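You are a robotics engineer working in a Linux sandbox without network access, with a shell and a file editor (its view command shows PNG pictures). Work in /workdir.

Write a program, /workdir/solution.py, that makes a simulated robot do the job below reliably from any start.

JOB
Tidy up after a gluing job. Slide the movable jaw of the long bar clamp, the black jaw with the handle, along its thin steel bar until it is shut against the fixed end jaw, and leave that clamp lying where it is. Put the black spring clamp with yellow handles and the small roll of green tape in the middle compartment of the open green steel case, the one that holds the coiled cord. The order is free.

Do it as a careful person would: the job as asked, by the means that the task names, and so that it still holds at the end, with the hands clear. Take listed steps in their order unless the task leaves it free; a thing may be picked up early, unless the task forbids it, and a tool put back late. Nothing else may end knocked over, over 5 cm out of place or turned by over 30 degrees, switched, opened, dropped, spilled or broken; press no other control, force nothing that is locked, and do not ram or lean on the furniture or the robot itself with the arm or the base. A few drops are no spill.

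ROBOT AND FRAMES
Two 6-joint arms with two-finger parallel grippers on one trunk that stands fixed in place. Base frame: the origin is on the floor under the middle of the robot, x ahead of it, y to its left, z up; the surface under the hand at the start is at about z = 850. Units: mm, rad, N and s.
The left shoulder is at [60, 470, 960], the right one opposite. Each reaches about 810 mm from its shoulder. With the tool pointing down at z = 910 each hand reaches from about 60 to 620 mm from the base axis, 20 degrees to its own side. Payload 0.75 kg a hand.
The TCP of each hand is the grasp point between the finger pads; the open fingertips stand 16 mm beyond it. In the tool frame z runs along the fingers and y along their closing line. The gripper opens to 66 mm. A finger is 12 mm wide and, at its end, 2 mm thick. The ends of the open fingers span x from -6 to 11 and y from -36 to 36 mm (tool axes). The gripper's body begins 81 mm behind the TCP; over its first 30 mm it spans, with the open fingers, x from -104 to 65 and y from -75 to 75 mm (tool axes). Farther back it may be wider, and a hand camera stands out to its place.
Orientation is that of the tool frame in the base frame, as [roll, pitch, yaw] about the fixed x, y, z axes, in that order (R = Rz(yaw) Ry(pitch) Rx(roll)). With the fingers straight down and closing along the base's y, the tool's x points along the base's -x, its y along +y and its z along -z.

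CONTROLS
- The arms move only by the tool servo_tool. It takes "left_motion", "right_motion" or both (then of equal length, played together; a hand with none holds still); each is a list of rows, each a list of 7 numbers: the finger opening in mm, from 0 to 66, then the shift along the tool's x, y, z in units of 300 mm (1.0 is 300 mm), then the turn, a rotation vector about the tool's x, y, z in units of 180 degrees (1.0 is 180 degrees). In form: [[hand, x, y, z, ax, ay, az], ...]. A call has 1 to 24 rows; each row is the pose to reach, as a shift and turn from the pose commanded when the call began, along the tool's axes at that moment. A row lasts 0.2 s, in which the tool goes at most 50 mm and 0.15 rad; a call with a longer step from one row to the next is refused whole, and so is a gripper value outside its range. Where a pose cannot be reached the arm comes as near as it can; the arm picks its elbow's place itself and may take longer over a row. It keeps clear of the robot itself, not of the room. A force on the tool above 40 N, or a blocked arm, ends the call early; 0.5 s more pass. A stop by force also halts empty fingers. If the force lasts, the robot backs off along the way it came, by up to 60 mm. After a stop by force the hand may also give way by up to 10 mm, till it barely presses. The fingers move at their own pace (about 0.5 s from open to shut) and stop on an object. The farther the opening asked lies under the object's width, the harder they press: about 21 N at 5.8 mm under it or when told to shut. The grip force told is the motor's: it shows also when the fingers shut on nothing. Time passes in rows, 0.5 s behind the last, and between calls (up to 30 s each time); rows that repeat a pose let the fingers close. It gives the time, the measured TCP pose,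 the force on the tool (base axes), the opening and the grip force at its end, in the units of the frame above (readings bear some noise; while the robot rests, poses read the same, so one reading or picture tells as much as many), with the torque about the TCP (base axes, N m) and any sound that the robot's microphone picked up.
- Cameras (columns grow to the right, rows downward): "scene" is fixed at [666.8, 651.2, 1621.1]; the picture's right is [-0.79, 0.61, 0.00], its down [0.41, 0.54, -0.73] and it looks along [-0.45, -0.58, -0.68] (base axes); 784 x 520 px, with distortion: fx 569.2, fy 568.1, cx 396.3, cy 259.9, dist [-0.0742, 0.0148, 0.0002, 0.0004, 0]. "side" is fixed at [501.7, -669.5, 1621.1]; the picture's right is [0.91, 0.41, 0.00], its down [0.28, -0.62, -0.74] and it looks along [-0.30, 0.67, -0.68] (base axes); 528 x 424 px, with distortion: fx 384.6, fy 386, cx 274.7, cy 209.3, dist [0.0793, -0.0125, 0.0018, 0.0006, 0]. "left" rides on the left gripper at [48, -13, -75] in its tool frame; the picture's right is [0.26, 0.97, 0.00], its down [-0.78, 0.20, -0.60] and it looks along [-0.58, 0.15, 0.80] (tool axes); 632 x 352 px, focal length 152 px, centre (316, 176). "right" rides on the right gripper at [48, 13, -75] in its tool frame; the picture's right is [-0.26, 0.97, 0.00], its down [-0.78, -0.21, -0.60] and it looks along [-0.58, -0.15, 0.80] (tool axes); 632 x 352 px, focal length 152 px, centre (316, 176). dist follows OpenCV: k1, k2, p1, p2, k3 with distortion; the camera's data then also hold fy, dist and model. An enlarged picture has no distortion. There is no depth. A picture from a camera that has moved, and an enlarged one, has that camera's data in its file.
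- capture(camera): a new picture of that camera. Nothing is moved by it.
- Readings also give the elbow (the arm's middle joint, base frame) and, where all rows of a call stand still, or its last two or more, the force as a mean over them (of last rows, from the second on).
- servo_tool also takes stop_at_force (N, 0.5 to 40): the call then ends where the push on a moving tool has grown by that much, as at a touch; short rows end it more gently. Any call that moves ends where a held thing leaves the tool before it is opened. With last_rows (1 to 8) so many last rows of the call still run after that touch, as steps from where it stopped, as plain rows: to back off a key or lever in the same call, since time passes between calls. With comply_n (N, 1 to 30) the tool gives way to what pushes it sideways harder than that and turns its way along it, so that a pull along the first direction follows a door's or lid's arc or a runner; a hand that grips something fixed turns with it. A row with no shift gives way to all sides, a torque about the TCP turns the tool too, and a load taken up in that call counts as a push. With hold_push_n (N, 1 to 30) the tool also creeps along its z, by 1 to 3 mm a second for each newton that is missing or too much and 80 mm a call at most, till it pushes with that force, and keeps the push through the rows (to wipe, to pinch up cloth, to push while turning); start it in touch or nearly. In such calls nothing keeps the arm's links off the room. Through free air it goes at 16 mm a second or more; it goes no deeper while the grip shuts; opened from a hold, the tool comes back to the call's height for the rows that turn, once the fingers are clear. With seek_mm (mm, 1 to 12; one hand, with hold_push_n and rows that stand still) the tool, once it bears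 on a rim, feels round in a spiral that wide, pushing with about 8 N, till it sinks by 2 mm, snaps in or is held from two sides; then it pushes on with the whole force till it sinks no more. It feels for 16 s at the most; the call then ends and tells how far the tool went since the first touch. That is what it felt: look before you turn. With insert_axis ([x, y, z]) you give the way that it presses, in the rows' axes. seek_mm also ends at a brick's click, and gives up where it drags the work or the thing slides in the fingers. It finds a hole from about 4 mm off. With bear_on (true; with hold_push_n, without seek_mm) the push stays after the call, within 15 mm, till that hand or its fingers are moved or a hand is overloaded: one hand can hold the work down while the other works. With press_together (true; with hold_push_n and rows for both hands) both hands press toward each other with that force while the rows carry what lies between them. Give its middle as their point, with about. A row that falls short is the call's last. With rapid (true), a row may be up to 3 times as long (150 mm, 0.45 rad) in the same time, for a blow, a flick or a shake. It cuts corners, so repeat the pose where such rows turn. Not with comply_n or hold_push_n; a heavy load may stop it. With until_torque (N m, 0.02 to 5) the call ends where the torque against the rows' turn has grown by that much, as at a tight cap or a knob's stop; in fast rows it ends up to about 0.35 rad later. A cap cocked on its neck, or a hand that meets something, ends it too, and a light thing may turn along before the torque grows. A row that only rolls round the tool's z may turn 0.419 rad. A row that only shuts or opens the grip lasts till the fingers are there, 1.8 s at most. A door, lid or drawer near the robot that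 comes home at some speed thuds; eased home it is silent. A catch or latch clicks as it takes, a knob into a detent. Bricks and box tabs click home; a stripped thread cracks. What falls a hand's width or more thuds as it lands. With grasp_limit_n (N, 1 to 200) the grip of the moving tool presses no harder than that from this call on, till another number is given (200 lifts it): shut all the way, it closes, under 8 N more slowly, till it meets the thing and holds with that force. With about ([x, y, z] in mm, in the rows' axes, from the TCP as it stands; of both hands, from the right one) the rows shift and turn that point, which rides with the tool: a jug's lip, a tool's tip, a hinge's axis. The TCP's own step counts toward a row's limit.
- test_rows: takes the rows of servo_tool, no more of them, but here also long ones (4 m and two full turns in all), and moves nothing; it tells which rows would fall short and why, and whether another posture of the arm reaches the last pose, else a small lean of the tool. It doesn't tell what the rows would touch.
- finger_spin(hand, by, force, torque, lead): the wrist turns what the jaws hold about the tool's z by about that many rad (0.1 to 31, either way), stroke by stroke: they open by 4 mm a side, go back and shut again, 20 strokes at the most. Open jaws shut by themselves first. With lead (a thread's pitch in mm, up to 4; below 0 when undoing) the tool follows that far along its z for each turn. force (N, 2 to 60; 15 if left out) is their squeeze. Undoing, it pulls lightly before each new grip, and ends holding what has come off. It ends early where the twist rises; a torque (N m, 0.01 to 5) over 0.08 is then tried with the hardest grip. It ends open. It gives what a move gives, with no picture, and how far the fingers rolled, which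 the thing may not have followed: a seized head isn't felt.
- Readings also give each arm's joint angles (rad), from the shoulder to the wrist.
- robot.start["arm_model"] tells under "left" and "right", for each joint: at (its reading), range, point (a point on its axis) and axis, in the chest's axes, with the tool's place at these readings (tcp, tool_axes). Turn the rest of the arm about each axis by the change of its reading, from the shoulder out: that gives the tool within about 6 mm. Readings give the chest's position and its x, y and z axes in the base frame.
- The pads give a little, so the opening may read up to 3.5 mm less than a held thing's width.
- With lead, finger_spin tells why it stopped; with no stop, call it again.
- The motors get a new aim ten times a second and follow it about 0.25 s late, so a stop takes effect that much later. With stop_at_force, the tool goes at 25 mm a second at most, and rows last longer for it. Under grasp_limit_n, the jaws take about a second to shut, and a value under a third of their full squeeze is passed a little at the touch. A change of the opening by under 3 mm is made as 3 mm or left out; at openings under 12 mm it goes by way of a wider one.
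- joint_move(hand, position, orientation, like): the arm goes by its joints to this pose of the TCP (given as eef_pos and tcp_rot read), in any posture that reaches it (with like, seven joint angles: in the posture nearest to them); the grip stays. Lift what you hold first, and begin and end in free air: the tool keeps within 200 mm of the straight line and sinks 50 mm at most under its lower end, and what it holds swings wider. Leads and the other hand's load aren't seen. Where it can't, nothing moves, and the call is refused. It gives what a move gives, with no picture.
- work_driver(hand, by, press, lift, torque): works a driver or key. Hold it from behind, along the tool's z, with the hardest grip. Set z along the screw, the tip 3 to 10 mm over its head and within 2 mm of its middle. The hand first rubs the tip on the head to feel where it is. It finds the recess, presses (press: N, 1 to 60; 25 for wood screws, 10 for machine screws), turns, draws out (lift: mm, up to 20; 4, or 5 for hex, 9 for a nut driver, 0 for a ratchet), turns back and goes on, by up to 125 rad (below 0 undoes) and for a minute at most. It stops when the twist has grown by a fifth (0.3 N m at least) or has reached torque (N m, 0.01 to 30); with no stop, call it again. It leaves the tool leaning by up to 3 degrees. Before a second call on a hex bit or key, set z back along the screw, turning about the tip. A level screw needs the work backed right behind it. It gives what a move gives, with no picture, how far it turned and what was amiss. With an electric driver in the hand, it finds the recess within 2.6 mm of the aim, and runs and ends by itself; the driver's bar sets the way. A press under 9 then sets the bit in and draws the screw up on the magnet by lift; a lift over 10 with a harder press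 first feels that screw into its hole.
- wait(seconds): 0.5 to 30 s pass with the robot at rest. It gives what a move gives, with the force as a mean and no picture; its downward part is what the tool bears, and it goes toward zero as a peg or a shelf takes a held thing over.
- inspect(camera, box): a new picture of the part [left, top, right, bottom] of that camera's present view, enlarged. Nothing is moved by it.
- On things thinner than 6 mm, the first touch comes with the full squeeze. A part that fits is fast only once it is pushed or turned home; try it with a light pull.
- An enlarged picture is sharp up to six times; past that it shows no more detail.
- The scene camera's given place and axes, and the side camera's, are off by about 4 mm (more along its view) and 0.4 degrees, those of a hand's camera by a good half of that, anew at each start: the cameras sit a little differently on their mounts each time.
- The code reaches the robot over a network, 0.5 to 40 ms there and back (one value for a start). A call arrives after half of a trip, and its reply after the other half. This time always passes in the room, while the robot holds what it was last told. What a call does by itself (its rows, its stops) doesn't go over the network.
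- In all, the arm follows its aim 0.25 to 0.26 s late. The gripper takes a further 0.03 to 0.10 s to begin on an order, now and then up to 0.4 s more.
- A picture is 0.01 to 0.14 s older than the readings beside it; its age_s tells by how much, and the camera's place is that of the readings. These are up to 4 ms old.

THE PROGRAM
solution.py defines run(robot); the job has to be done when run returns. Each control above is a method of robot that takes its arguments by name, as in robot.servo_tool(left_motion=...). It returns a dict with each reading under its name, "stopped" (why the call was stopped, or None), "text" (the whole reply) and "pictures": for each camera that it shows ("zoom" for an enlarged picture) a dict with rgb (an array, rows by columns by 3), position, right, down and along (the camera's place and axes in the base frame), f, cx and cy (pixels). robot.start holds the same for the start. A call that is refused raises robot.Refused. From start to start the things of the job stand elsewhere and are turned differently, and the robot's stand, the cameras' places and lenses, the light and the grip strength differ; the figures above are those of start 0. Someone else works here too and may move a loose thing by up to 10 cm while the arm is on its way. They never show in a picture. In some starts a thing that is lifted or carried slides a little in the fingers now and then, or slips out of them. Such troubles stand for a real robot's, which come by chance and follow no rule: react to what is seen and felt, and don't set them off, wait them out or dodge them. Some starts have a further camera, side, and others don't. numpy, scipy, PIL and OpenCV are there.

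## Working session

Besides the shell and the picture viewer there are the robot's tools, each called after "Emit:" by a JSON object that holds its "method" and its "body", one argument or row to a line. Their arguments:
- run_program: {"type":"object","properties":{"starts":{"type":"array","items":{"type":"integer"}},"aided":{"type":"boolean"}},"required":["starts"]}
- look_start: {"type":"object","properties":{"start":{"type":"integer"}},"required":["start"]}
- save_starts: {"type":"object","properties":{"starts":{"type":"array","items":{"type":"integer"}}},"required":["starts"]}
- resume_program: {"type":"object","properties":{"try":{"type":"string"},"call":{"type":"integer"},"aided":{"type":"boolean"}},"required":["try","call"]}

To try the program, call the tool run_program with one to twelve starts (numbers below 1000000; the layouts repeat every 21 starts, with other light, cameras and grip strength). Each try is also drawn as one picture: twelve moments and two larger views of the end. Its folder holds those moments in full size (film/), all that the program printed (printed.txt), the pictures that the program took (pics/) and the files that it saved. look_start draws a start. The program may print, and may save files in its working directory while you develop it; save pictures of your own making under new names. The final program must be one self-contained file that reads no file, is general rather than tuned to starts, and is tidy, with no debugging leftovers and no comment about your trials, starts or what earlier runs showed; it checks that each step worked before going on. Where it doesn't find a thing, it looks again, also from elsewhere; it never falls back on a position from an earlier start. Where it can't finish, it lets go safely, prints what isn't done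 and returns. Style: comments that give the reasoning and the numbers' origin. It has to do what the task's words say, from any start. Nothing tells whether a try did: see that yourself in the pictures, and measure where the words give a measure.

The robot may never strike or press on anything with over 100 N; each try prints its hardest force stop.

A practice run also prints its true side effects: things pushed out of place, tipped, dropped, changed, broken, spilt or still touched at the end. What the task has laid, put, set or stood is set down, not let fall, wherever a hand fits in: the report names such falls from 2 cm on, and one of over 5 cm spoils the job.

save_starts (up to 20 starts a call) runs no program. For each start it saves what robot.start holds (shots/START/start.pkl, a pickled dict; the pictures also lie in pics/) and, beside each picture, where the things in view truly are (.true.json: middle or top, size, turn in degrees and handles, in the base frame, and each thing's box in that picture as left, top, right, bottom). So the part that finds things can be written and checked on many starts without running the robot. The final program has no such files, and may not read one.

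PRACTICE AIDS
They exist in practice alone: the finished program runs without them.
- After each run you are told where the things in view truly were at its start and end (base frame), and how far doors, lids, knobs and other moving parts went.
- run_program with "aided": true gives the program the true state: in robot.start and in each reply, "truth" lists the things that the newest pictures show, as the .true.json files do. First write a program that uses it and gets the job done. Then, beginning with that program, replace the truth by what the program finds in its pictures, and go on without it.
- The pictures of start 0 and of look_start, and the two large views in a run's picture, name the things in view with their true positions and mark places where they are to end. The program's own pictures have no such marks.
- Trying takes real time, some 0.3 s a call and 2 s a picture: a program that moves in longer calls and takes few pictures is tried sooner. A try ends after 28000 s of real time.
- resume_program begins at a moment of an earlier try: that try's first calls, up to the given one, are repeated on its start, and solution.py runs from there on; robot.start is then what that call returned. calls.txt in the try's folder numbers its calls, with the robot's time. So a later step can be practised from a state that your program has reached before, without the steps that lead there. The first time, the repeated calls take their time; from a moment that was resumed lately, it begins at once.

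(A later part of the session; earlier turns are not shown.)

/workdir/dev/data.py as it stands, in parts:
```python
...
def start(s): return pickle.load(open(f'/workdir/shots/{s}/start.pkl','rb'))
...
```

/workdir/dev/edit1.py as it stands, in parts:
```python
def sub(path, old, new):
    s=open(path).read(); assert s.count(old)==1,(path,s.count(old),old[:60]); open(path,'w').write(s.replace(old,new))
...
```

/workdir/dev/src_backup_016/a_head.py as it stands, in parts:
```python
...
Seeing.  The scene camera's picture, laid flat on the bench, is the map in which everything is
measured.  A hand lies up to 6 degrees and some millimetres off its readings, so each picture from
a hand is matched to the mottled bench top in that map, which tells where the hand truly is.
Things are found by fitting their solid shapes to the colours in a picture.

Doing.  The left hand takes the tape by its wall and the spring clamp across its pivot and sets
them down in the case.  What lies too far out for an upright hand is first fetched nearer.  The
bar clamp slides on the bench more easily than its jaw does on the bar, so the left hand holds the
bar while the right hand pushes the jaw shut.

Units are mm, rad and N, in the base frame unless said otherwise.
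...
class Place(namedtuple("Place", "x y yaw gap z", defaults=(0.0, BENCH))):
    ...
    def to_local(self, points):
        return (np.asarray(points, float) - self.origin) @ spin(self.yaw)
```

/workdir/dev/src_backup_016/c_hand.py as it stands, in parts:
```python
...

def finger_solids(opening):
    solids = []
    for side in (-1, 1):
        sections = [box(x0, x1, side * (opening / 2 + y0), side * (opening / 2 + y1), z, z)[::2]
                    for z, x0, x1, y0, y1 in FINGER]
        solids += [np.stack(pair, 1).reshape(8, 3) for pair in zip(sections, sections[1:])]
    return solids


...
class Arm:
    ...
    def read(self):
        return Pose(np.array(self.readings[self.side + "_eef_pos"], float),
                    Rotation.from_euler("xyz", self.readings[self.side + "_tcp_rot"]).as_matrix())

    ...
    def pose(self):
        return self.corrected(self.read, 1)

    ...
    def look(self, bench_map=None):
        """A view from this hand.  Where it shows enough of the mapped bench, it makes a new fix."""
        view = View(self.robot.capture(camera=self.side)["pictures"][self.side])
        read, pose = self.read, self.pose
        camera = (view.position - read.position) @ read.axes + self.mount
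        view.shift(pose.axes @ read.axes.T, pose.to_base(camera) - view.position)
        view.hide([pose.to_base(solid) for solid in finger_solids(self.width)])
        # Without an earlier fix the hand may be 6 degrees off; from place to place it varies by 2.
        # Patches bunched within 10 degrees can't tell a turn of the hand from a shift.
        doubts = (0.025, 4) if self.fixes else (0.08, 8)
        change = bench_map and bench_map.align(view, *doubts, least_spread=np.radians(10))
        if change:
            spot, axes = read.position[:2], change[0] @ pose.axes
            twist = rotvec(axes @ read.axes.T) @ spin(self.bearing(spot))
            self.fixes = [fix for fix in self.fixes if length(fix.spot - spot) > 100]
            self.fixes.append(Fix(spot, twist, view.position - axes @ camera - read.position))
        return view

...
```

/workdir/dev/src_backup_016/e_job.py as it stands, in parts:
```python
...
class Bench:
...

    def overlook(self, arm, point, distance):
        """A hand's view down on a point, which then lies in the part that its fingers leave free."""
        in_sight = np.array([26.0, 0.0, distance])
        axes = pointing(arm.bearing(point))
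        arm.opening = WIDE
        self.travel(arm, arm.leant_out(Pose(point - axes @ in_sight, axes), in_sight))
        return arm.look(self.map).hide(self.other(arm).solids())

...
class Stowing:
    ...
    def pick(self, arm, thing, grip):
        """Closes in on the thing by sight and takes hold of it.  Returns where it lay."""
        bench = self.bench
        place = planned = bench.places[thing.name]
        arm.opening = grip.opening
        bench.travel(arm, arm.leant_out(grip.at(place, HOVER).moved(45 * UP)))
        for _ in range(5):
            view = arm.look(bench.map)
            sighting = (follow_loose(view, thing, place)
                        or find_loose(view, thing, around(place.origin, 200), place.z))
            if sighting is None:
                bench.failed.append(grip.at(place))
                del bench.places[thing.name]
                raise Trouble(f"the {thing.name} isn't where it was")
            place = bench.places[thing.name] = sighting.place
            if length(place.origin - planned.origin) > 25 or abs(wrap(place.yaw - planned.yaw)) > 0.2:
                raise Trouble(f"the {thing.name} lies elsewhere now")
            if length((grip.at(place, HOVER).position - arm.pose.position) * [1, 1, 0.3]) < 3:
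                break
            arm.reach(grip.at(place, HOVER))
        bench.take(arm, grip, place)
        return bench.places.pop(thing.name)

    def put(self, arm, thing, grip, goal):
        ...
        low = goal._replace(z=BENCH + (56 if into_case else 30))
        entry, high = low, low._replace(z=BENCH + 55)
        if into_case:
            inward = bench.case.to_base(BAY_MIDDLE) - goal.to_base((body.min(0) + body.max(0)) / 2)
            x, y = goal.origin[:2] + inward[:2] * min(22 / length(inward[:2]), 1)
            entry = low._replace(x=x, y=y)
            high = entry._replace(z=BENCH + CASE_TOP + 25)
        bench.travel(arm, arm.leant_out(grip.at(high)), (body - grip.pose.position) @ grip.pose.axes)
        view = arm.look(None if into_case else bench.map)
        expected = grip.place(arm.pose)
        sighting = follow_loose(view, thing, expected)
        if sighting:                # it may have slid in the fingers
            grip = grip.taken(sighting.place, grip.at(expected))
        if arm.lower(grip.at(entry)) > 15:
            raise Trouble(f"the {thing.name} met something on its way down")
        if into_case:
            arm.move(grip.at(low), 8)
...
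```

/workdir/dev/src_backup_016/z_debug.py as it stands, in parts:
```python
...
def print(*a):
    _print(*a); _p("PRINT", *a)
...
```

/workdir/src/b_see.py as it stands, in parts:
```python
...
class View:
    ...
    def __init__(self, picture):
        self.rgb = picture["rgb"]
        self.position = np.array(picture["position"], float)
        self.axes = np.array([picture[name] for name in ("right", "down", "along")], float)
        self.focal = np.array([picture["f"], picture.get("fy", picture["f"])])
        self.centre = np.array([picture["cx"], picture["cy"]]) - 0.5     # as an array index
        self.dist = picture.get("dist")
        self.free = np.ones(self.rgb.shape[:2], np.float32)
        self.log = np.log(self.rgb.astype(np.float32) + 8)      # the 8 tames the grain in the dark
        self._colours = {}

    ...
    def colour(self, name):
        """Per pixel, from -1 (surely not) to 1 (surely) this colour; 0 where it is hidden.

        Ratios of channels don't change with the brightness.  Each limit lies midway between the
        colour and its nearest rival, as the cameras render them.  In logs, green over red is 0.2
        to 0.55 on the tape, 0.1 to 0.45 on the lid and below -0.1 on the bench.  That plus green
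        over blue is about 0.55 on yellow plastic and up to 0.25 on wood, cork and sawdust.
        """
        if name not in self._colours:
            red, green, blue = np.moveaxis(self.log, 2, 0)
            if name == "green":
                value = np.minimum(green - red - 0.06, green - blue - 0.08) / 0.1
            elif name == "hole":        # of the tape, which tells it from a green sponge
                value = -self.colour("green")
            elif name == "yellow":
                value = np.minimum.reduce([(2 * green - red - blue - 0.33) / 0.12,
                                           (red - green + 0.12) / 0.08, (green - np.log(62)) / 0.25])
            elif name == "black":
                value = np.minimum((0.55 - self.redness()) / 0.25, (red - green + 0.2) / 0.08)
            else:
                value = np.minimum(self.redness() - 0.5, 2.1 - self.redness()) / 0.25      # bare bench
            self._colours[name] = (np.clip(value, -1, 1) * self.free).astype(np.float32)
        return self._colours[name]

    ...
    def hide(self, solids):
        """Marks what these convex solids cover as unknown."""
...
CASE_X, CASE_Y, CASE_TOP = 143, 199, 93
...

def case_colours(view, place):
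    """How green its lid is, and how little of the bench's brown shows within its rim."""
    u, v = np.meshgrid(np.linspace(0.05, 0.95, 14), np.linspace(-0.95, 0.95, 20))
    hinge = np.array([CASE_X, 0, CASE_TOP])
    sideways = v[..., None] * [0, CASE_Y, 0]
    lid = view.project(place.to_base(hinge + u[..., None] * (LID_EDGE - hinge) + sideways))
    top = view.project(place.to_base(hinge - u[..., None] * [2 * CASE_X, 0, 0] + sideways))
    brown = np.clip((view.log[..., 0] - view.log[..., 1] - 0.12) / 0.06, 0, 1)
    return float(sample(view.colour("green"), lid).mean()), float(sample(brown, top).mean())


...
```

```bash
cd /workdir && sed -n 1,3p runs/016_start297/calls.txt; awk '$0 ~ /7[89]\.|8[0-3]\./' runs/016_start297/calls.txt | head -12; sed -n 95,101p runs/016_start297/log.txt | cut -c1-330
cat > solution.py <<'EOF'
import numpy as np
def run(robot):
    for k in range(16):
        r=robot.servo_tool(left_motion=[[0,0,0,-10/300,0,0,0]])
        c=robot.capture(camera="scene")
        t=[x for x in c.get("truth",[]) if x["name"]=="spring clamp"]
        print(r["time_s"],r["left_eef_pos"],r["left_grip_width"],r["left_grip_force"],(r["stopped"] or "")[:50],[(x["centre"],x.get("yaw"),x.get("tilt")) for x in t])
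        if r["left_grip_width"]<3: break
EOF
```

```text
1 2.1 s servo_tool
2 2.8 s servo_tool
3 4.3 s servo_tool
76 78.2 s servo_tool
77 79.2 s servo_tool
78 80.3 s servo_tool
79 82.4 s servo_tool
80 83.9 s servo_tool
169 180.0 s servo_tool
170 181.9 s servo_tool
171 183.8 s servo_tool
mv l t=78.2 by [ -0.5   0.7 -12. ] to [[382.5  14.4 881.2] yaw -48 lean [0. 0.]] err [0.4 0.1 0.7] 0.3d F [ 2.3 -5.1  6.1] w 66.0 q7 0.02 st 569   
mv l t=79.2 by [-0.9 -0.3 -9.9] to [[382.   14.1 872. ] yaw -48 lean [0. 0.]] err [1.2 0.5 0.2] 0.2d F [ 3.6 -5.3  6. ] w 66.0 q7 0.01 st 567   
grip l 0.0 -> 56.0 27.2 [[383.3  14.8 871. ] yaw -48 lean [-0.4  0.1]]
  * take left G([[ 7.5  0.  22. ] yaw 180 lean [-0. -0.]] o66 w54) P(387.0,8.5,131.7d,g0.0,z850) -> None 0.0s
  * pick left spring clamp G([[ 7.5  0.  22. ] yaw 180 lean [-0. -0.]] o66 w54) -> P(387.0,8.5,131.7d,g0.0,z850) 0.8s
mv l t=82.4 by [  0.   0. 120.] to [[383.3  14.8 991. ] yaw -48 lean [-6.9 -4.6]] err [ -1.7   0.4 -32.8] 3.2d F [ 2.2 -2.4  1.4] w 0.0 q7 0.00 st 572 stopped in row 5 (left hand): the held thing left the tool; the commanded pose is now the   
  ! put the left hand was stopped, as the held thing left the tool
```

Emit:
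{"method": "resume_program", "body": {
  "try": "016_start297",
  "call": 78,
  "aided": true
}}

```text
start 297: the program ran to its end; ended at 87 s after 14 calls; force stops 0; side effects: none; picture: runs/017_start297/film.png
truly, at the start (base frame, mm): bar clamp jaw middle [330.0, -299.0, 864.0], slid to 100.0 (shut -35.0, open 300.0); spring clamp middle [452.0, 66.0, 862.0], turned 151.0 degrees; steel case middle bay top [367.0, 355.0, 854.0], turned -90.0 degrees; insulating tape middle [303.0, 91.0, 859.0], turned 103.0 degrees; steel drill case latch middle [254.0, 200.0, 902.0], turned to 172.0 degrees (shut 0.0, open 172.0); square battery catch middle [332.0, 177.0, 883.0], turned to -0.0 degrees (shut 0.0, open 7.0); square battery middle [351.0, 216.0, 883.0], turned 90.0 degrees; old cordless drill middle [456.0, 255.0, 883.0], turned 90.0 degrees; old cordless drill trigger middle [463.0, 254.0, 883.0], slid to -0.0 (shut 0.0, open 8.0); steel case handle middle [229.0, 347.0, 897.0], turned to 28.2 degrees (shut 0.0, open 85.0); bar clamp middle [308.0, -284.0, 864.0], turned 0.0 degrees; box charger plug middle [445.0, 305.0, 871.0], turned -174.0 degrees; box charger cord middle [365.0, 375.0, 871.0]; sanding block middle [580.0, -150.0, 865.0], turned -10.0 degrees; old cordless drill direction switch middle [540.0, 280.0, 882.0], slid to 0.0 (shut 0.0, open 12.0); steel drill case middle [406.0, 350.0, 896.0], turned -90.0 degrees
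truly, at the end (base frame, mm): bar clamp jaw middle [330.0, -299.0, 864.0], slid to 100.0 (shut -35.0, open 300.0); spring clamp middle [375.0, 6.0, 862.0], turned 133.0 degrees; steel case middle bay top [367.0, 355.0, 854.0], turned -90.0 degrees; insulating tape middle [377.0, 397.0, 873.0], turned 96.0 degrees; square battery catch middle [332.0, 177.0, 883.0], turned to -0.0 degrees (shut 0.0, open 7.0); square battery middle [351.0, 216.0, 883.0], turned 90.0 degrees; steel drill case latch middle [254.0, 200.0, 902.0], turned to 172.0 degrees (shut 0.0, open 172.0); old cordless drill middle [456.0, 255.0, 883.0], turned 90.0 degrees; old cordless drill trigger middle [463.0, 254.0, 883.0], slid to -0.0 (shut 0.0, open 8.0); sanding block middle [580.0, -150.0, 865.0], turned -10.0 degrees; box charger plug middle [445.0, 305.0, 871.0], turned -152.0 degrees; sponge middle [670.0, -30.0, 866.0]; old cordless drill direction switch middle [540.0, 280.0, 882.0], slid to 0.0 (shut 0.0, open 12.0); box charger cord middle [366.0, 373.0, 870.0]; bar clamp middle [308.0, -284.0, 864.0], turned 0.0 degrees; steel case handle middle [229.0, 347.0, 897.0], turned to 28.2 degrees (shut 0.0, open 85.0)
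truly, parts that move: bar clamp jaw slides from -35 (shut) to 300 (open) mm: 100 at the start, 100 to 100 on the way, 100 at the end; steel drill case latch turns from 0 (shut) to 172 (open) degrees: 172 at the start, 172 to 172 on the way, 172 at the end; square battery catch turns from 0 (shut) to 7 (open) degrees: -0 at the start, -0 to -0 on the way, -0 at the end; old cordless drill trigger slides from 0 (shut) to 8 (open) mm: -0 at the start, -0 to -0 on the way, -0 at the end; steel case handle turns from 0 (shut) to 85 (open) degrees: 28.2 at the start, 28.2 to 28.2 on the way, 28.2 at the end; old cordless drill direction switch slides from 0 (shut) to 12 (open) mm: 0 at the start, 0 to 0 on the way, 0 at the end; steel drill case latch turns from 0 (shut) to 172 (open) degrees: 172 at the start, 172 to 172 on the way, 172 at the end; steel drill case latch turns from 0 (shut) to 172 (open) degrees: 172 at the start, 172 to 172 on the way, 172 at the end
81.0 [388.6, 26.9, 869.3] 56.0 26.7  [([380.0, 1.0, 863.0], 131.0, 2)]
81.8 [388.5, 27.0, 875.2] 57.6 0.1  [([380.0, 2.0, 863.0], 131.0, 1)]
83.0 [387.6, 28.4, 879.2] 56.0 26.7  [([379.0, 3.0, 866.0], 131.0, 2)]
83.7 [387.7, 27.9, 887.5] 56.0 27.6  [([379.0, 3.0, 875.0], 131.0, 2)]
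84.5 [387.8, 28.1, 894.6] 56.0 26.8  [([379.0, 3.0, 882.0], 131.0, 2)]
85.2 [387.5, 27.7, 903.7] 56.0 26.4  [([379.0, 2.0, 891.0], 131.0, 2)]
86.5 [388.1, 26.1, 917.9] 0.0 20.0 stopped in row 1 (left hand): the held thing left  [([375.0, 6.0, 862.0], 133.0, 2)]
```

```bash
cd /workdir && cat > dev/e.py <<'EOF'
from edit1 import *
sub('src/a_head.py','''measured.  A hand lies up to 6 degrees and some millimetres off its readings, so each picture from
a hand is matched to the mottled bench top in that map, which tells where the hand truly is.
Things are found by fitting their solid shapes to the colours in a picture.

Doing.  The left hand takes the tape by its wall and the spring clamp across its pivot and sets
them down in the case.  What lies too far out for an upright hand is first fetched nearer.  The
bar clamp slides on the bench more easily than its jaw does on the bar, so the left hand holds the
bar while the right hand pushes the jaw shut.
''','''measured.  A hand lies several degrees and millimetres off its readings, so a picture from a hand
is matched to the mottled bench top in that map.  That gives a fix: where the hand truly is.
Things are found by fitting their solid shapes to the colours in a picture.

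Doing.  The hand nearer to the case takes the tape by its wall and the spring clamp across its
pivot and sets them down in the case.  What lies too far out for an upright hand is first fetched
nearer.  The bar clamp slides on the bench more easily than its jaw does on the bar, so one hand
holds the bar while the other pushes the jaw shut.
''')
sub('src/c_hand.py','''        # Without an earlier fix the hand may be 6 degrees off; from place to place it varies by 2.
''','''        # Without an earlier fix the hand is some 5 degrees off; from place to place that varies by 1.5.
''')
sub('src/c_hand.py','''def finger_solids(opening):
''','''def finger_solids(opening):
    """The convex pieces of both fingers between their sections, eight corners each."""
''')
s=open('src/b_see.py').read().replace('_colours[','_cache[').replace('self._colours','self._cache').replace('case_cache','case_colours'); open('src/b_see.py','w').write(s)
sub('src/e_job.py','''    def overlook(self, arm, point, distance):''','''    def look(self, arm):
        """A view from a hand.  Over the case it shows too little of the bench for a fix."""
        over_case = self.case and all(abs(self.case.to_local(arm.pose.position)[:2]) < (CASE_X, CASE_Y))
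        return arm.look(None if over_case else self.map)

    def overlook(self, arm, point, distance):''')
sub('src/e_job.py','return arm.look(self.map).hide(','return self.look(arm).hide(')
sub('src/e_job.py','            view = arm.look(bench.map)\n','            view = bench.look(arm)\n')
sub('src/e_job.py','view = arm.look(None if into_case else bench.map)','view = bench.look(arm)')
sub('src/e_job.py','        arm.look(bench.map)\n','        bench.look(arm)\n')
EOF
python3 dev/e.py; ./build.sh; grep -n "_colours\|_cache\|\.look(" solution.py; awk 'length>116{print FILENAME": "FNR": "length}' solution.py; python3 -m pyflakes solution.py 2>&1 | head; python3 - <<'EOF'
import re
s=open('/workdir/solution.py').read()
print([s[:m.start()].count('\n')+1 for m in re.finditer(r'\n{4,}',s)])
for m in re.finditer(r'\n+# -{20}',s): print(m.group().count('\n'),end=' ')
import ast
t=ast.parse(s)
names=[n.name for n in ast.walk(t) if isinstance(n,(ast.FunctionDef,ast.ClassDef))]+[x.id for n in t.body if isinstance(n,ast.Assign) for tg in n.targets for x in ast.walk(tg) if isinstance(x,ast.Name)]
print([n for n in names if len(re.findall(r'\b'+n+r'\b',s))<2])
EOF
```

```text
1460 solution.py
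138:        self._cache = {}
165:        if name not in self._cache:
178:            self._cache[name] = (np.clip(value, -1, 1) * self.free).astype(np.float32)
179:        return self._cache[name]
199:        self._cache = {}
204:        if "smooth" not in self._cache:
205:            self._cache["smooth"] = cv2.GaussianBlur(self.log, (0, 0), 0.8)
206:        smooth = self._cache["smooth"]
558:def case_colours(view, place):
592:        green, brown = case_colours(view, place)
657:@functools.lru_cache(maxsize=None)
1096:        return arm.look(None if over_case else self.map)
1104:        return self.look(arm).hide(self.other(arm).solids())
1256:            view = bench.look(arm)
1288:        view = bench.look(arm)
1398:        bench.look(arm)
python3.13: No module named pyflakes
[]
3 3 3 3 3 3 []
```

Emit:
{"method": "run_program", "body": {
  "starts": [1015,1028,1011,1025,1017,1024,1014,1009,1020,1027,1013,1021],
  "aided": false
}}

```text
start 1015: the program ran to its end; ended at 186 s after 168 calls; force stops 0; side effects: none; picture: runs/018_start1015/film.png
truly, at the start (base frame, mm): bar clamp jaw middle [330.0, -300.0, 864.0], slid to 100.0 (shut -35.0, open 300.0); spring clamp middle [538.0, 40.0, 862.0], turned 56.0 degrees; steel case middle bay top [367.0, 355.0, 854.0], turned -90.0 degrees; insulating tape middle [315.0, -21.0, 859.0], turned -1.0 degrees; steel drill case latch middle [254.0, 200.0, 902.0], turned to 172.0 degrees (shut 0.0, open 172.0); square battery catch middle [332.0, 177.0, 883.0], turned to -0.0 degrees (shut 0.0, open 7.0); square battery middle [351.0, 216.0, 883.0], turned 90.0 degrees; bar clamp middle [308.0, -284.0, 864.0], turned 0.0 degrees; old cordless drill middle [456.0, 255.0, 883.0], turned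 90.0 degrees; old cordless drill trigger middle [463.0, 254.0, 883.0], slid to -0.0 (shut 0.0, open 8.0); steel case handle middle [229.0, 347.0, 897.0], turned to 28.2 degrees (shut 0.0, open 85.0); box charger plug middle [446.0, 305.0, 871.0], turned -174.0 degrees; sanding block middle [580.0, -150.0, 865.0], turned -10.0 degrees; box charger cord middle [365.0, 375.0, 871.0]; old cordless drill direction switch middle [540.0, 280.0, 882.0], slid to 0.0 (shut 0.0, open 12.0); steel drill case middle [406.0, 350.0, 896.0], turned -90.0 degrees
truly, at the end (base frame, mm): bar clamp jaw middle [331.0, -436.0, 864.0], slid to -35.0 (shut -35.0, open 300.0); spring clamp middle [345.0, 344.0, 876.0], turned 7.0 degrees; steel case middle bay top [367.0, 355.0, 854.0], turned -90.0 degrees; insulating tape middle [374.0, 399.0, 872.0], turned -24.0 degrees; steel drill case latch middle [254.0, 200.0, 902.0], turned to 172.0 degrees (shut 0.0, open 172.0); steel case handle middle [229.0, 347.0, 897.0], turned to 28.3 degrees (shut 0.0, open 85.0); square battery middle [351.0, 216.0, 883.0], turned 90.0 degrees; steel drill case latch middle [254.0, 500.0, 902.0], turned to 172.0 degrees (shut 0.0, open 172.0); box charger cord middle [366.0, 375.0, 870.0]; bar clamp middle [307.0, -286.0, 860.0], turned 1.0 degrees; steel drill case middle [406.0, 350.0, 896.0], turned -90.0 degrees; box charger plug middle [446.0, 304.0, 871.0], turned 110.0 degrees; old cordless drill trigger middle [463.0, 254.0, 883.0], slid to -0.0 (shut 0.0, open 8.0); old cordless drill middle [456.0, 255.0, 883.0], turned 90.0 degrees; box charger middle [388.0, 492.0, 903.0], turned -90.0 degrees
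truly, parts that move: bar clamp jaw slides from -35 (shut) to 300 (open) mm: 100 at the start, -35 to 100 on the way, -35 at the end; steel drill case latch turns from 0 (shut) to 172 (open) degrees: 172 at the start, 172 to 172 on the way, 172 at the end; square battery catch turns from 0 (shut) to 7 (open) degrees: -0 at the start, -0 to -0 on the way, -0 at the end; old cordless drill trigger slides from 0 (shut) to 8 (open) mm: -0 at the start, -0 to -0 on the way, -0 at the end; steel case handle turns from 0 (shut) to 85 (open) degrees: 28.2 at the start, 28.2 to 28.3 on the way, 28.3 at the end; old cordless drill direction switch slides from 0 (shut) to 12 (open) mm: 0 at the start, 0 to 0 on the way, 0 at the end; steel drill case latch turns from 0 (shut) to 172 (open) degrees: 172 at the start, 172 to 172 on the way, 172 at the end; steel drill case latch turns from 0 (shut) to 172 (open) degrees: 172 at the start, 172 to 172 on the way, 172 at the end
Setback: the left hand was stopped, as the held thing left the tool.

start 1028: the program ran to its end; ended at 168 s after 151 calls; force stops 0; side effects: none; picture: runs/018_start1028/film.png
truly, at the start (base frame, mm): bar clamp jaw middle [380.0, -249.0, 864.0], slid to 100.0 (shut -35.0, open 300.0); spring clamp middle [583.0, 149.0, 862.0], turned -1.0 degrees; steel case middle bay top [417.0, 405.0, 854.0], turned -90.0 degrees; insulating tape middle [378.0, 46.0, 859.0], turned -65.0 degrees; steel drill case latch middle [304.0, 250.0, 902.0], turned to 172.0 degrees (shut 0.0, open 172.0); square battery catch middle [382.0, 227.0, 883.0], turned to -0.0 degrees (shut 0.0, open 7.0); square battery middle [401.0, 266.0, 883.0], turned 90.0 degrees; bar clamp middle [358.0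, -234.0, 864.0], turned 0.0 degrees; steel case handle middle [279.0, 397.0, 897.0], turned to 28.2 degrees (shut 0.0, open 85.0); old cordless drill middle [506.0, 305.0, 883.0], turned 90.0 degrees; old cordless drill trigger middle [513.0, 304.0, 883.0], slid to -0.0 (shut 0.0, open 8.0); box charger plug middle [495.0, 355.0, 871.0], turned -174.0 degrees; sanding block middle [630.0, -100.0, 865.0], turned -10.0 degrees; box charger cord middle [415.0, 425.0, 871.0]
truly, at the end (base frame, mm): bar clamp jaw middle [379.0, -391.0, 864.0], slid to -35.0 (shut -35.0, open 300.0); spring clamp middle [403.0, 399.0, 888.0], turned 4.0 degrees; steel case middle bay top [417.0, 405.0, 854.0], turned -90.0 degrees; insulating tape middle [429.0, 455.0, 870.0], turned -109.0 degrees; steel drill case latch middle [304.0, 250.0, 902.0], turned to 172.0 degrees (shut 0.0, open 172.0); steel case handle middle [279.0, 397.0, 897.0], turned to 28.3 degrees (shut 0.0, open 85.0); bar clamp middle [355.0, -241.0, 860.0], turned 1.0 degrees; square battery middle [401.0, 266.0, 883.0], turned 90.0 degrees; box charger cord middle [416.0, 424.0, 868.0]
truly, parts that move: bar clamp jaw slides from -35 (shut) to 300 (open) mm: 100 at the start, -35 to 100.2 on the way, -35 at the end; steel drill case latch turns from 0 (shut) to 172 (open) degrees: 172 at the start, 172 to 172 on the way, 172 at the end; square battery catch turns from 0 (shut) to 7 (open) degrees: -0 at the start, -0 to -0 on the way, -0 at the end; steel case handle turns from 0 (shut) to 85 (open) degrees: 28.2 at the start, 28.2 to 28.3 on the way, 28.3 at the end; old cordless drill trigger slides from 0 (shut) to 8 (open) mm: -0 at the start, -0 to -0 on the way, -0 at the end; steel drill case latch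 turns from 0 (shut) to 172 (open) degrees: 172 at the start, 172 to 172 on the way, 172 at the end; steel drill case latch turns from 0 (shut) to 172 (open) degrees: 172 at the start, 172 to 172 on the way, 172 at the end; old cordless drill chuck turns from 0 (shut) to 360 (open) degrees: 0.4 at the start, 0.4 to 0.4 on the way, 0.4 at the end

start 1011: the program ran to its end; ended at 179 s after 156 calls; force stops 0; side effects: none; picture: runs/018_start1011/film.png
truly, at the start (base frame, mm): bar clamp jaw middle [330.0, -299.0, 864.0], slid to 100.0 (shut -35.0, open 300.0); spring clamp middle [452.0, 66.0, 862.0], turned 151.0 degrees; steel case middle bay top [367.0, 355.0, 854.0], turned -90.0 degrees; insulating tape middle [303.0, 91.0, 859.0], turned 103.0 degrees; steel drill case latch middle [254.0, 200.0, 902.0], turned to 172.0 degrees (shut 0.0, open 172.0); square battery catch middle [332.0, 177.0, 883.0], turned to -0.0 degrees (shut 0.0, open 7.0); square battery middle [351.0, 216.0, 883.0], turned 90.0 degrees; old cordless drill middle [456.0, 255.0, 883.0], turned 90.0 degrees; old cordless drill trigger middle [463.0, 254.0, 883.0], slid to -0.0 (shut 0.0, open 8.0); steel case handle middle [229.0, 347.0, 897.0], turned to 28.2 degrees (shut 0.0, open 85.0); box charger plug middle [445.0, 305.0, 871.0], turned -174.0 degrees; bar clamp middle [308.0, -284.0, 864.0], turned 0.0 degrees; box charger cord middle [365.0, 375.0, 871.0]; sanding block middle [580.0, -150.0, 865.0], turned -10.0 degrees; steel drill case middle [406.0, 350.0, 896.0], turned -90.0 degrees; old cordless drill chuck middle [508.0, 362.0, 882.0], turned to 0.4 degrees (shut 0.0, open 360.0)
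truly, at the end (base frame, mm): bar clamp jaw middle [333.0, -436.0, 864.0], slid to -35.0 (shut -35.0, open 300.0); spring clamp middle [345.0, 347.0, 878.0], turned 6.0 degrees; steel case middle bay top [367.0, 355.0, 854.0], turned -90.0 degrees; insulating tape middle [378.0, 402.0, 870.0], turned 42.0 degrees; steel drill case latch middle [254.0, 200.0, 902.0], turned to 172.0 degrees (shut 0.0, open 172.0); steel case handle middle [229.0, 347.0, 897.0], turned to 28.4 degrees (shut 0.0, open 85.0); square battery middle [351.0, 216.0, 883.0], turned 90.0 degrees; bar clamp middle [309.0, -286.0, 860.0], turned 1.0 degrees; box charger cord middle [365.0, 377.0, 870.0]; steel drill case middle [406.0, 350.0, 896.0], turned -90.0 degrees; box charger plug middle [446.0, 305.0, 871.0], turned 107.0 degrees; old cordless drill trigger middle [463.0, 254.0, 883.0], slid to -0.0 (shut 0.0, open 8.0); old cordless drill middle [456.0, 255.0, 883.0], turned 90.0 degrees; box charger middle [387.0, 492.0, 903.0], turned -90.0 degrees
truly, parts that move: bar clamp jaw slides from -35 (shut) to 300 (open) mm: 100 at the start, -35 to 100.1 on the way, -35 at the end; steel drill case latch turns from 0 (shut) to 172 (open) degrees: 172 at the start, 172 to 172 on the way, 172 at the end; square battery catch turns from 0 (shut) to 7 (open) degrees: -0 at the start, -0 to -0 on the way, -0 at the end; old cordless drill trigger slides from 0 (shut) to 8 (open) mm: -0 at the start, -0 to -0 on the way, -0 at the end; steel case handle turns from 0 (shut) to 85 (open) degrees: 28.2 at the start, 28.2 to 28.4 on the way, 28.4 at the end; old cordless drill chuck turns from 0 (shut) to 360 (open) degrees: 0.4 at the start, 0.4 to 0.4 on the way, 0.4 at the end; steel drill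 case latch turns from 0 (shut) to 172 (open) degrees: 172 at the start, 172 to 172 on the way, 172 at the end; steel drill case latch turns from 0 (shut) to 172 (open) degrees: 172 at the start, 172 to 172 on the way, 172 at the end
Setback: the tape lies elsewhere now.

start 1025: the program ran to its end; ended at 175 s after 158 calls; force stops 0; side effects: none; picture: runs/018_start1025/film.png
truly, at the start (base frame, mm): bar clamp jaw middle [330.0, -249.0, 864.0], slid to 100.0 (shut -35.0, open 300.0); spring clamp middle [545.0, 114.0, 862.0], turned 172.0 degrees; steel case middle bay top [367.0, 405.0, 854.0], turned -90.0 degrees; insulating tape middle [415.0, 86.0, 859.0], turned 82.0 degrees; steel drill case latch middle [254.0, 250.0, 902.0], turned to 172.0 degrees (shut 0.0, open 172.0); square battery catch middle [332.0, 227.0, 883.0], turned to -0.0 degrees (shut 0.0, open 7.0); square battery middle [351.0, 266.0, 883.0], turned 90.0 degrees; bar clamp middle [308.0, -234.0, 864.0], turned 0.0 degrees; steel case handle middle [229.0, 397.0, 897.0], turned to 28.2 degrees (shut 0.0, open 85.0); old cordless drill middle [456.0, 305.0, 883.0], turned 90.0 degrees; old cordless drill trigger middle [463.0, 304.0, 883.0], slid to -0.0 (shut 0.0, open 8.0); box charger plug middle [445.0, 355.0, 871.0], turned -174.0 degrees; sanding block middle [580.0, -100.0, 865.0], turned -10.0 degrees; box charger cord middle [365.0, 425.0, 871.0]; steel drill case middle [406.0, 400.0, 896.0], turned -90.0 degrees
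truly, at the end (base frame, mm): bar clamp jaw middle [332.0, -390.0, 864.0], slid to -35.0 (shut -35.0, open 300.0); spring clamp middle [352.0, 397.0, 880.0], turned 6.0 degrees; steel case middle bay top [367.0, 405.0, 854.0], turned -90.0 degrees; insulating tape middle [372.0, 452.0, 871.0], turned 42.0 degrees; steel drill case latch middle [254.0, 250.0, 902.0], turned to 172.0 degrees (shut 0.0, open 172.0); steel case handle middle [229.0, 397.0, 897.0], turned to 28.2 degrees (shut 0.0, open 85.0); square battery middle [351.0, 266.0, 883.0], turned 90.0 degrees; bar clamp middle [307.0, -240.0, 860.0], turned 1.0 degrees; box charger cord middle [364.0, 425.0, 870.0]; box charger plug middle [446.0, 355.0, 871.0], turned 108.0 degrees; old cordless drill trigger middle [463.0, 304.0, 883.0], slid to -0.0 (shut 0.0, open 8.0); old cordless drill middle [456.0, 305.0, 883.0], turned 90.0 degrees; steel drill case middle [406.0, 400.0, 896.0], turned -90.0 degrees; box charger middle [387.0, 542.0, 903.0], turned -90.0 degrees
truly, parts that move: bar clamp jaw slides from -35 (shut) to 300 (open) mm: 100 at the start, -35 to 100.1 on the way, -35 at the end; steel drill case latch turns from 0 (shut) to 172 (open) degrees: 172 at the start, 172 to 172 on the way, 172 at the end; square battery catch turns from 0 (shut) to 7 (open) degrees: -0 at the start, -0 to -0 on the way, -0 at the end; steel case handle turns from 0 (shut) to 85 (open) degrees: 28.2 at the start, 28.2 to 28.2 on the way, 28.2 at the end; old cordless drill trigger slides from 0 (shut) to 8 (open) mm: -0 at the start, -0 to -0 on the way, -0 at the end; steel drill case latch turns from 0 (shut) to 172 (open) degrees: 172 at the start, 172 to 172 on the way, 172 at the end; steel drill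 case latch turns from 0 (shut) to 172 (open) degrees: 172 at the start, 172 to 172 on the way, 172 at the end; old cordless drill direction switch slides from 0 (shut) to 12 (open) mm: 0 at the start, 0 to 0 on the way, 0 at the end

start 1017: the program ran to its end; ended at 185 s after 162 calls; force stops 0; side effects: none; picture: runs/018_start1017/film.png
truly, at the start (base frame, mm): bar clamp jaw middle [380.0, -300.0, 864.0], slid to 100.0 (shut -35.0, open 300.0); spring clamp middle [554.0, -7.0, 862.0], turned -19.0 degrees; steel case middle bay top [417.0, 355.0, 854.0], turned -90.0 degrees; insulating tape middle [391.0, -37.0, 859.0], turned 67.0 degrees; steel drill case latch middle [304.0, 200.0, 902.0], turned to 172.0 degrees (shut 0.0, open 172.0); square battery catch middle [382.0, 177.0, 883.0], turned to -0.0 degrees (shut 0.0, open 7.0); square battery middle [401.0, 216.0, 883.0], turned 90.0 degrees; steel case handle middle [279.0, 347.0, 897.0], turned to 28.2 degrees (shut 0.0, open 85.0); old cordless drill middle [506.0, 255.0, 883.0], turned 90.0 degrees; old cordless drill trigger middle [513.0, 254.0, 883.0], slid to -0.0 (shut 0.0, open 8.0); box charger plug middle [496.0, 305.0, 871.0], turned -174.0 degrees; box charger cord middle [415.0, 375.0, 871.0]; bar clamp middle [358.0, -284.0, 864.0], turned 0.0 degrees; steel drill case middle [456.0, 350.0, 896.0], turned -90.0 degrees
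truly, at the end (base frame, mm): bar clamp jaw middle [378.0, -439.0, 864.0], slid to -35.0 (shut -35.0, open 300.0); spring clamp middle [403.0, 343.0, 877.0], turned 7.0 degrees; steel case middle bay top [417.0, 355.0, 854.0], turned -90.0 degrees; insulating tape middle [407.0, 395.0, 875.0], turned -117.0 degrees; steel drill case latch middle [304.0, 200.0, 902.0], turned to 172.0 degrees (shut 0.0, open 172.0); steel case handle middle [279.0, 347.0, 897.0], turned to 28.5 degrees (shut 0.0, open 85.0); square battery middle [401.0, 216.0, 883.0], turned 90.0 degrees; steel drill case latch middle [304.0, 500.0, 902.0], turned to 172.0 degrees (shut 0.0, open 172.0); box charger cord middle [418.0, 374.0, 870.0]; bar clamp middle [355.0, -288.0, 860.0], turned 0.0 degrees; steel drill case middle [456.0, 350.0, 896.0], turned -90.0 degrees; box charger plug middle [497.0, 304.0, 871.0], turned 118.0 degrees; box charger middle [438.0, 492.0, 903.0], turned -90.0 degrees; old cordless drill trigger middle [513.0, 254.0, 883.0], slid to -0.0 (shut 0.0, open 8.0); old cordless drill middle [506.0, 255.0, 883.0], turned 90.0 degrees
truly, parts that move: bar clamp jaw slides from -35 (shut) to 300 (open) mm: 100 at the start, -35 to 100.1 on the way, -35 at the end; steel drill case latch turns from 0 (shut) to 172 (open) degrees: 172 at the start, 172 to 172 on the way, 172 at the end; square battery catch turns from 0 (shut) to 7 (open) degrees: -0 at the start, -0 to -0 on the way, -0 at the end; steel case handle turns from 0 (shut) to 85 (open) degrees: 28.2 at the start, 28.2 to 28.5 on the way, 28.5 at the end; old cordless drill trigger slides from 0 (shut) to 8 (open) mm: -0 at the start, -0 to -0 on the way, -0 at the end; steel drill case latch turns from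 0 (shut) to 172 (open) degrees: 172 at the start, 172 to 172 on the way, 172 at the end; steel drill case latch turns from 0 (shut) to 172 (open) degrees: 172 at the start, 172 to 172 on the way, 172 at the end; old cordless drill chuck turns from 0 (shut) to 360 (open) degrees: 0.4 at the start, 0.4 to 0.4 on the way, 0.4 at the end

start 1024: the program ran to its end; ended at 196 s after 186 calls; force stops 0; side effects: none; picture: runs/018_start1024/film.png
truly, at the start (base frame, mm): bar clamp jaw middle [330.0, -300.0, 864.0], slid to 100.0 (shut -35.0, open 300.0); spring clamp middle [538.0, 41.0, 862.0], turned -53.0 degrees; steel case middle bay top [367.0, 355.0, 854.0], turned -90.0 degrees; insulating tape middle [360.0, 27.0, 859.0], turned -1.0 degrees; steel drill case latch middle [254.0, 200.0, 902.0], turned to 172.0 degrees (shut 0.0, open 172.0); square battery catch middle [332.0, 177.0, 883.0], turned to -0.0 degrees (shut 0.0, open 7.0); square battery middle [351.0, 216.0, 883.0], turned 90.0 degrees; bar clamp middle [308.0, -284.0, 864.0], turned 0.0 degrees; steel case handle middle [229.0, 347.0, 897.0], turned to 28.2 degrees (shut 0.0, open 85.0); old cordless drill middle [456.0, 255.0, 883.0], turned 90.0 degrees; old cordless drill trigger middle [463.0, 254.0, 883.0], slid to -0.0 (shut 0.0, open 8.0); box charger plug middle [446.0, 305.0, 871.0], turned -174.0 degrees; sanding block middle [580.0, -150.0, 865.0], turned -10.0 degrees; box charger cord middle [365.0, 375.0, 871.0]; steel drill case middle [406.0, 350.0, 896.0], turned -90.0 degrees; old cordless drill chuck middle [508.0, 362.0, 882.0], turned to 0.4 degrees (shut 0.0, open 360.0)
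truly, at the end (base frame, mm): bar clamp jaw middle [333.0, -437.0, 864.0], slid to -35.0 (shut -35.0, open 300.0); spring clamp middle [347.0, 346.0, 879.0], turned 6.0 degrees; steel case middle bay top [367.0, 355.0, 854.0], turned -90.0 degrees; insulating tape middle [372.0, 399.0, 872.0], turned -23.0 degrees; steel case handle middle [229.0, 347.0, 897.0], turned to 28.2 degrees (shut 0.0, open 85.0); square battery middle [351.0, 216.0, 883.0], turned 90.0 degrees; bar clamp middle [308.0, -287.0, 860.0], turned 1.0 degrees; box charger cord middle [365.0, 375.0, 870.0]; steel drill case middle [406.0, 350.0, 896.0], turned -90.0 degrees; box charger plug middle [446.0, 305.0, 871.0], turned 134.0 degrees; old cordless drill trigger middle [463.0, 254.0, 883.0], slid to -0.0 (shut 0.0, open 8.0); old cordless drill middle [456.0, 255.0, 883.0], turned 90.0 degrees; box charger middle [388.0, 492.0, 903.0], turned -90.0 degrees
truly, parts that move: bar clamp jaw slides from -35 (shut) to 300 (open) mm: 100 at the start, -35 to 100.1 on the way, -35 at the end; steel drill case latch turns from 0 (shut) to 172 (open) degrees: 172 at the start, 172 to 172 on the way, 172 at the end; square battery catch turns from 0 (shut) to 7 (open) degrees: -0 at the start, -0 to -0 on the way, -0 at the end; steel case handle turns from 0 (shut) to 85 (open) degrees: 28.2 at the start, 28.2 to 28.2 on the way, 28.2 at the end; old cordless drill trigger slides from 0 (shut) to 8 (open) mm: -0 at the start, -0 to -0 on the way, -0 at the end; old cordless drill chuck turns from 0 (shut) to 360 (open) degrees: 0.4 at the start, 0.4 to 0.4 on the way, 0.4 at the end; steel drill case latch turns from 0 (shut) to 172 (open) degrees: 172 at the start, 172 to 172 on the way, 172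 at the end; steel drill case latch turns from 0 (shut) to 172 (open) degrees: 172 at the start, 172 to 172 on the way, 172 at the end
Setback: the left hand was stopped, as the held thing left the tool.

start 1014: the program ran to its end; ended at 163 s after 146 calls; force stops 0; side effects: insulating tape was let fall 2 cm into its place; picture: runs/018_start1014/film.png
truly, at the start (base frame, mm): bar clamp jaw middle [330.0, -249.0, 864.0], slid to 100.0 (shut -35.0, open 300.0); spring clamp middle [474.0, 114.0, 862.0], turned 152.0 degrees; steel case middle bay top [367.0, 405.0, 854.0], turned -90.0 degrees; insulating tape middle [313.0, 126.0, 859.0], turned -160.0 degrees; steel drill case latch middle [254.0, 250.0, 902.0], turned to 172.0 degrees (shut 0.0, open 172.0); square battery middle [351.0, 266.0, 883.0], turned 90.0 degrees; bar clamp middle [308.0, -234.0, 864.0], turned 0.0 degrees; old cordless drill middle [456.0, 305.0, 883.0], turned 90.0 degrees; steel case handle middle [229.0, 397.0, 897.0], turned to 28.2 degrees (shut 0.0, open 85.0); old cordless drill trigger middle [463.0, 304.0, 883.0], slid to -0.0 (shut 0.0, open 8.0); box charger plug middle [445.0, 355.0, 871.0], turned -174.0 degrees; sanding block middle [580.0, -100.0, 865.0], turned -10.0 degrees; box charger cord middle [365.0, 425.0, 871.0]; steel drill case middle [406.0, 400.0, 896.0], turned -90.0 degrees
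truly, at the end (base frame, mm): bar clamp jaw middle [331.0, -387.0, 864.0], slid to -35.0 (shut -35.0, open 300.0); spring clamp middle [354.0, 405.0, 886.0], turned 1.0 degrees; steel case middle bay top [367.0, 405.0, 854.0], turned -90.0 degrees; insulating tape middle [377.0, 455.0, 884.0], turned 118.0 degrees; steel drill case latch middle [254.0, 250.0, 902.0], turned to 172.0 degrees (shut 0.0, open 172.0); steel case handle middle [229.0, 397.0, 897.0], turned to 28.4 degrees (shut 0.0, open 85.0); square battery middle [351.0, 266.0, 883.0], turned 90.0 degrees; bar clamp middle [307.0, -237.0, 860.0], turned 0.0 degrees; box charger cord middle [367.0, 424.0, 868.0]; box charger plug middle [446.0, 355.0, 871.0], turned -175.0 degrees; old cordless drill trigger middle [463.0, 304.0, 883.0], slid to -0.0 (shut 0.0, open 8.0); steel drill case middle [406.0, 400.0, 896.0], turned -90.0 degrees; old cordless drill middle [456.0, 305.0, 883.0], turned 90.0 degrees; box charger middle [387.0, 542.0, 903.0], turned -90.0 degrees
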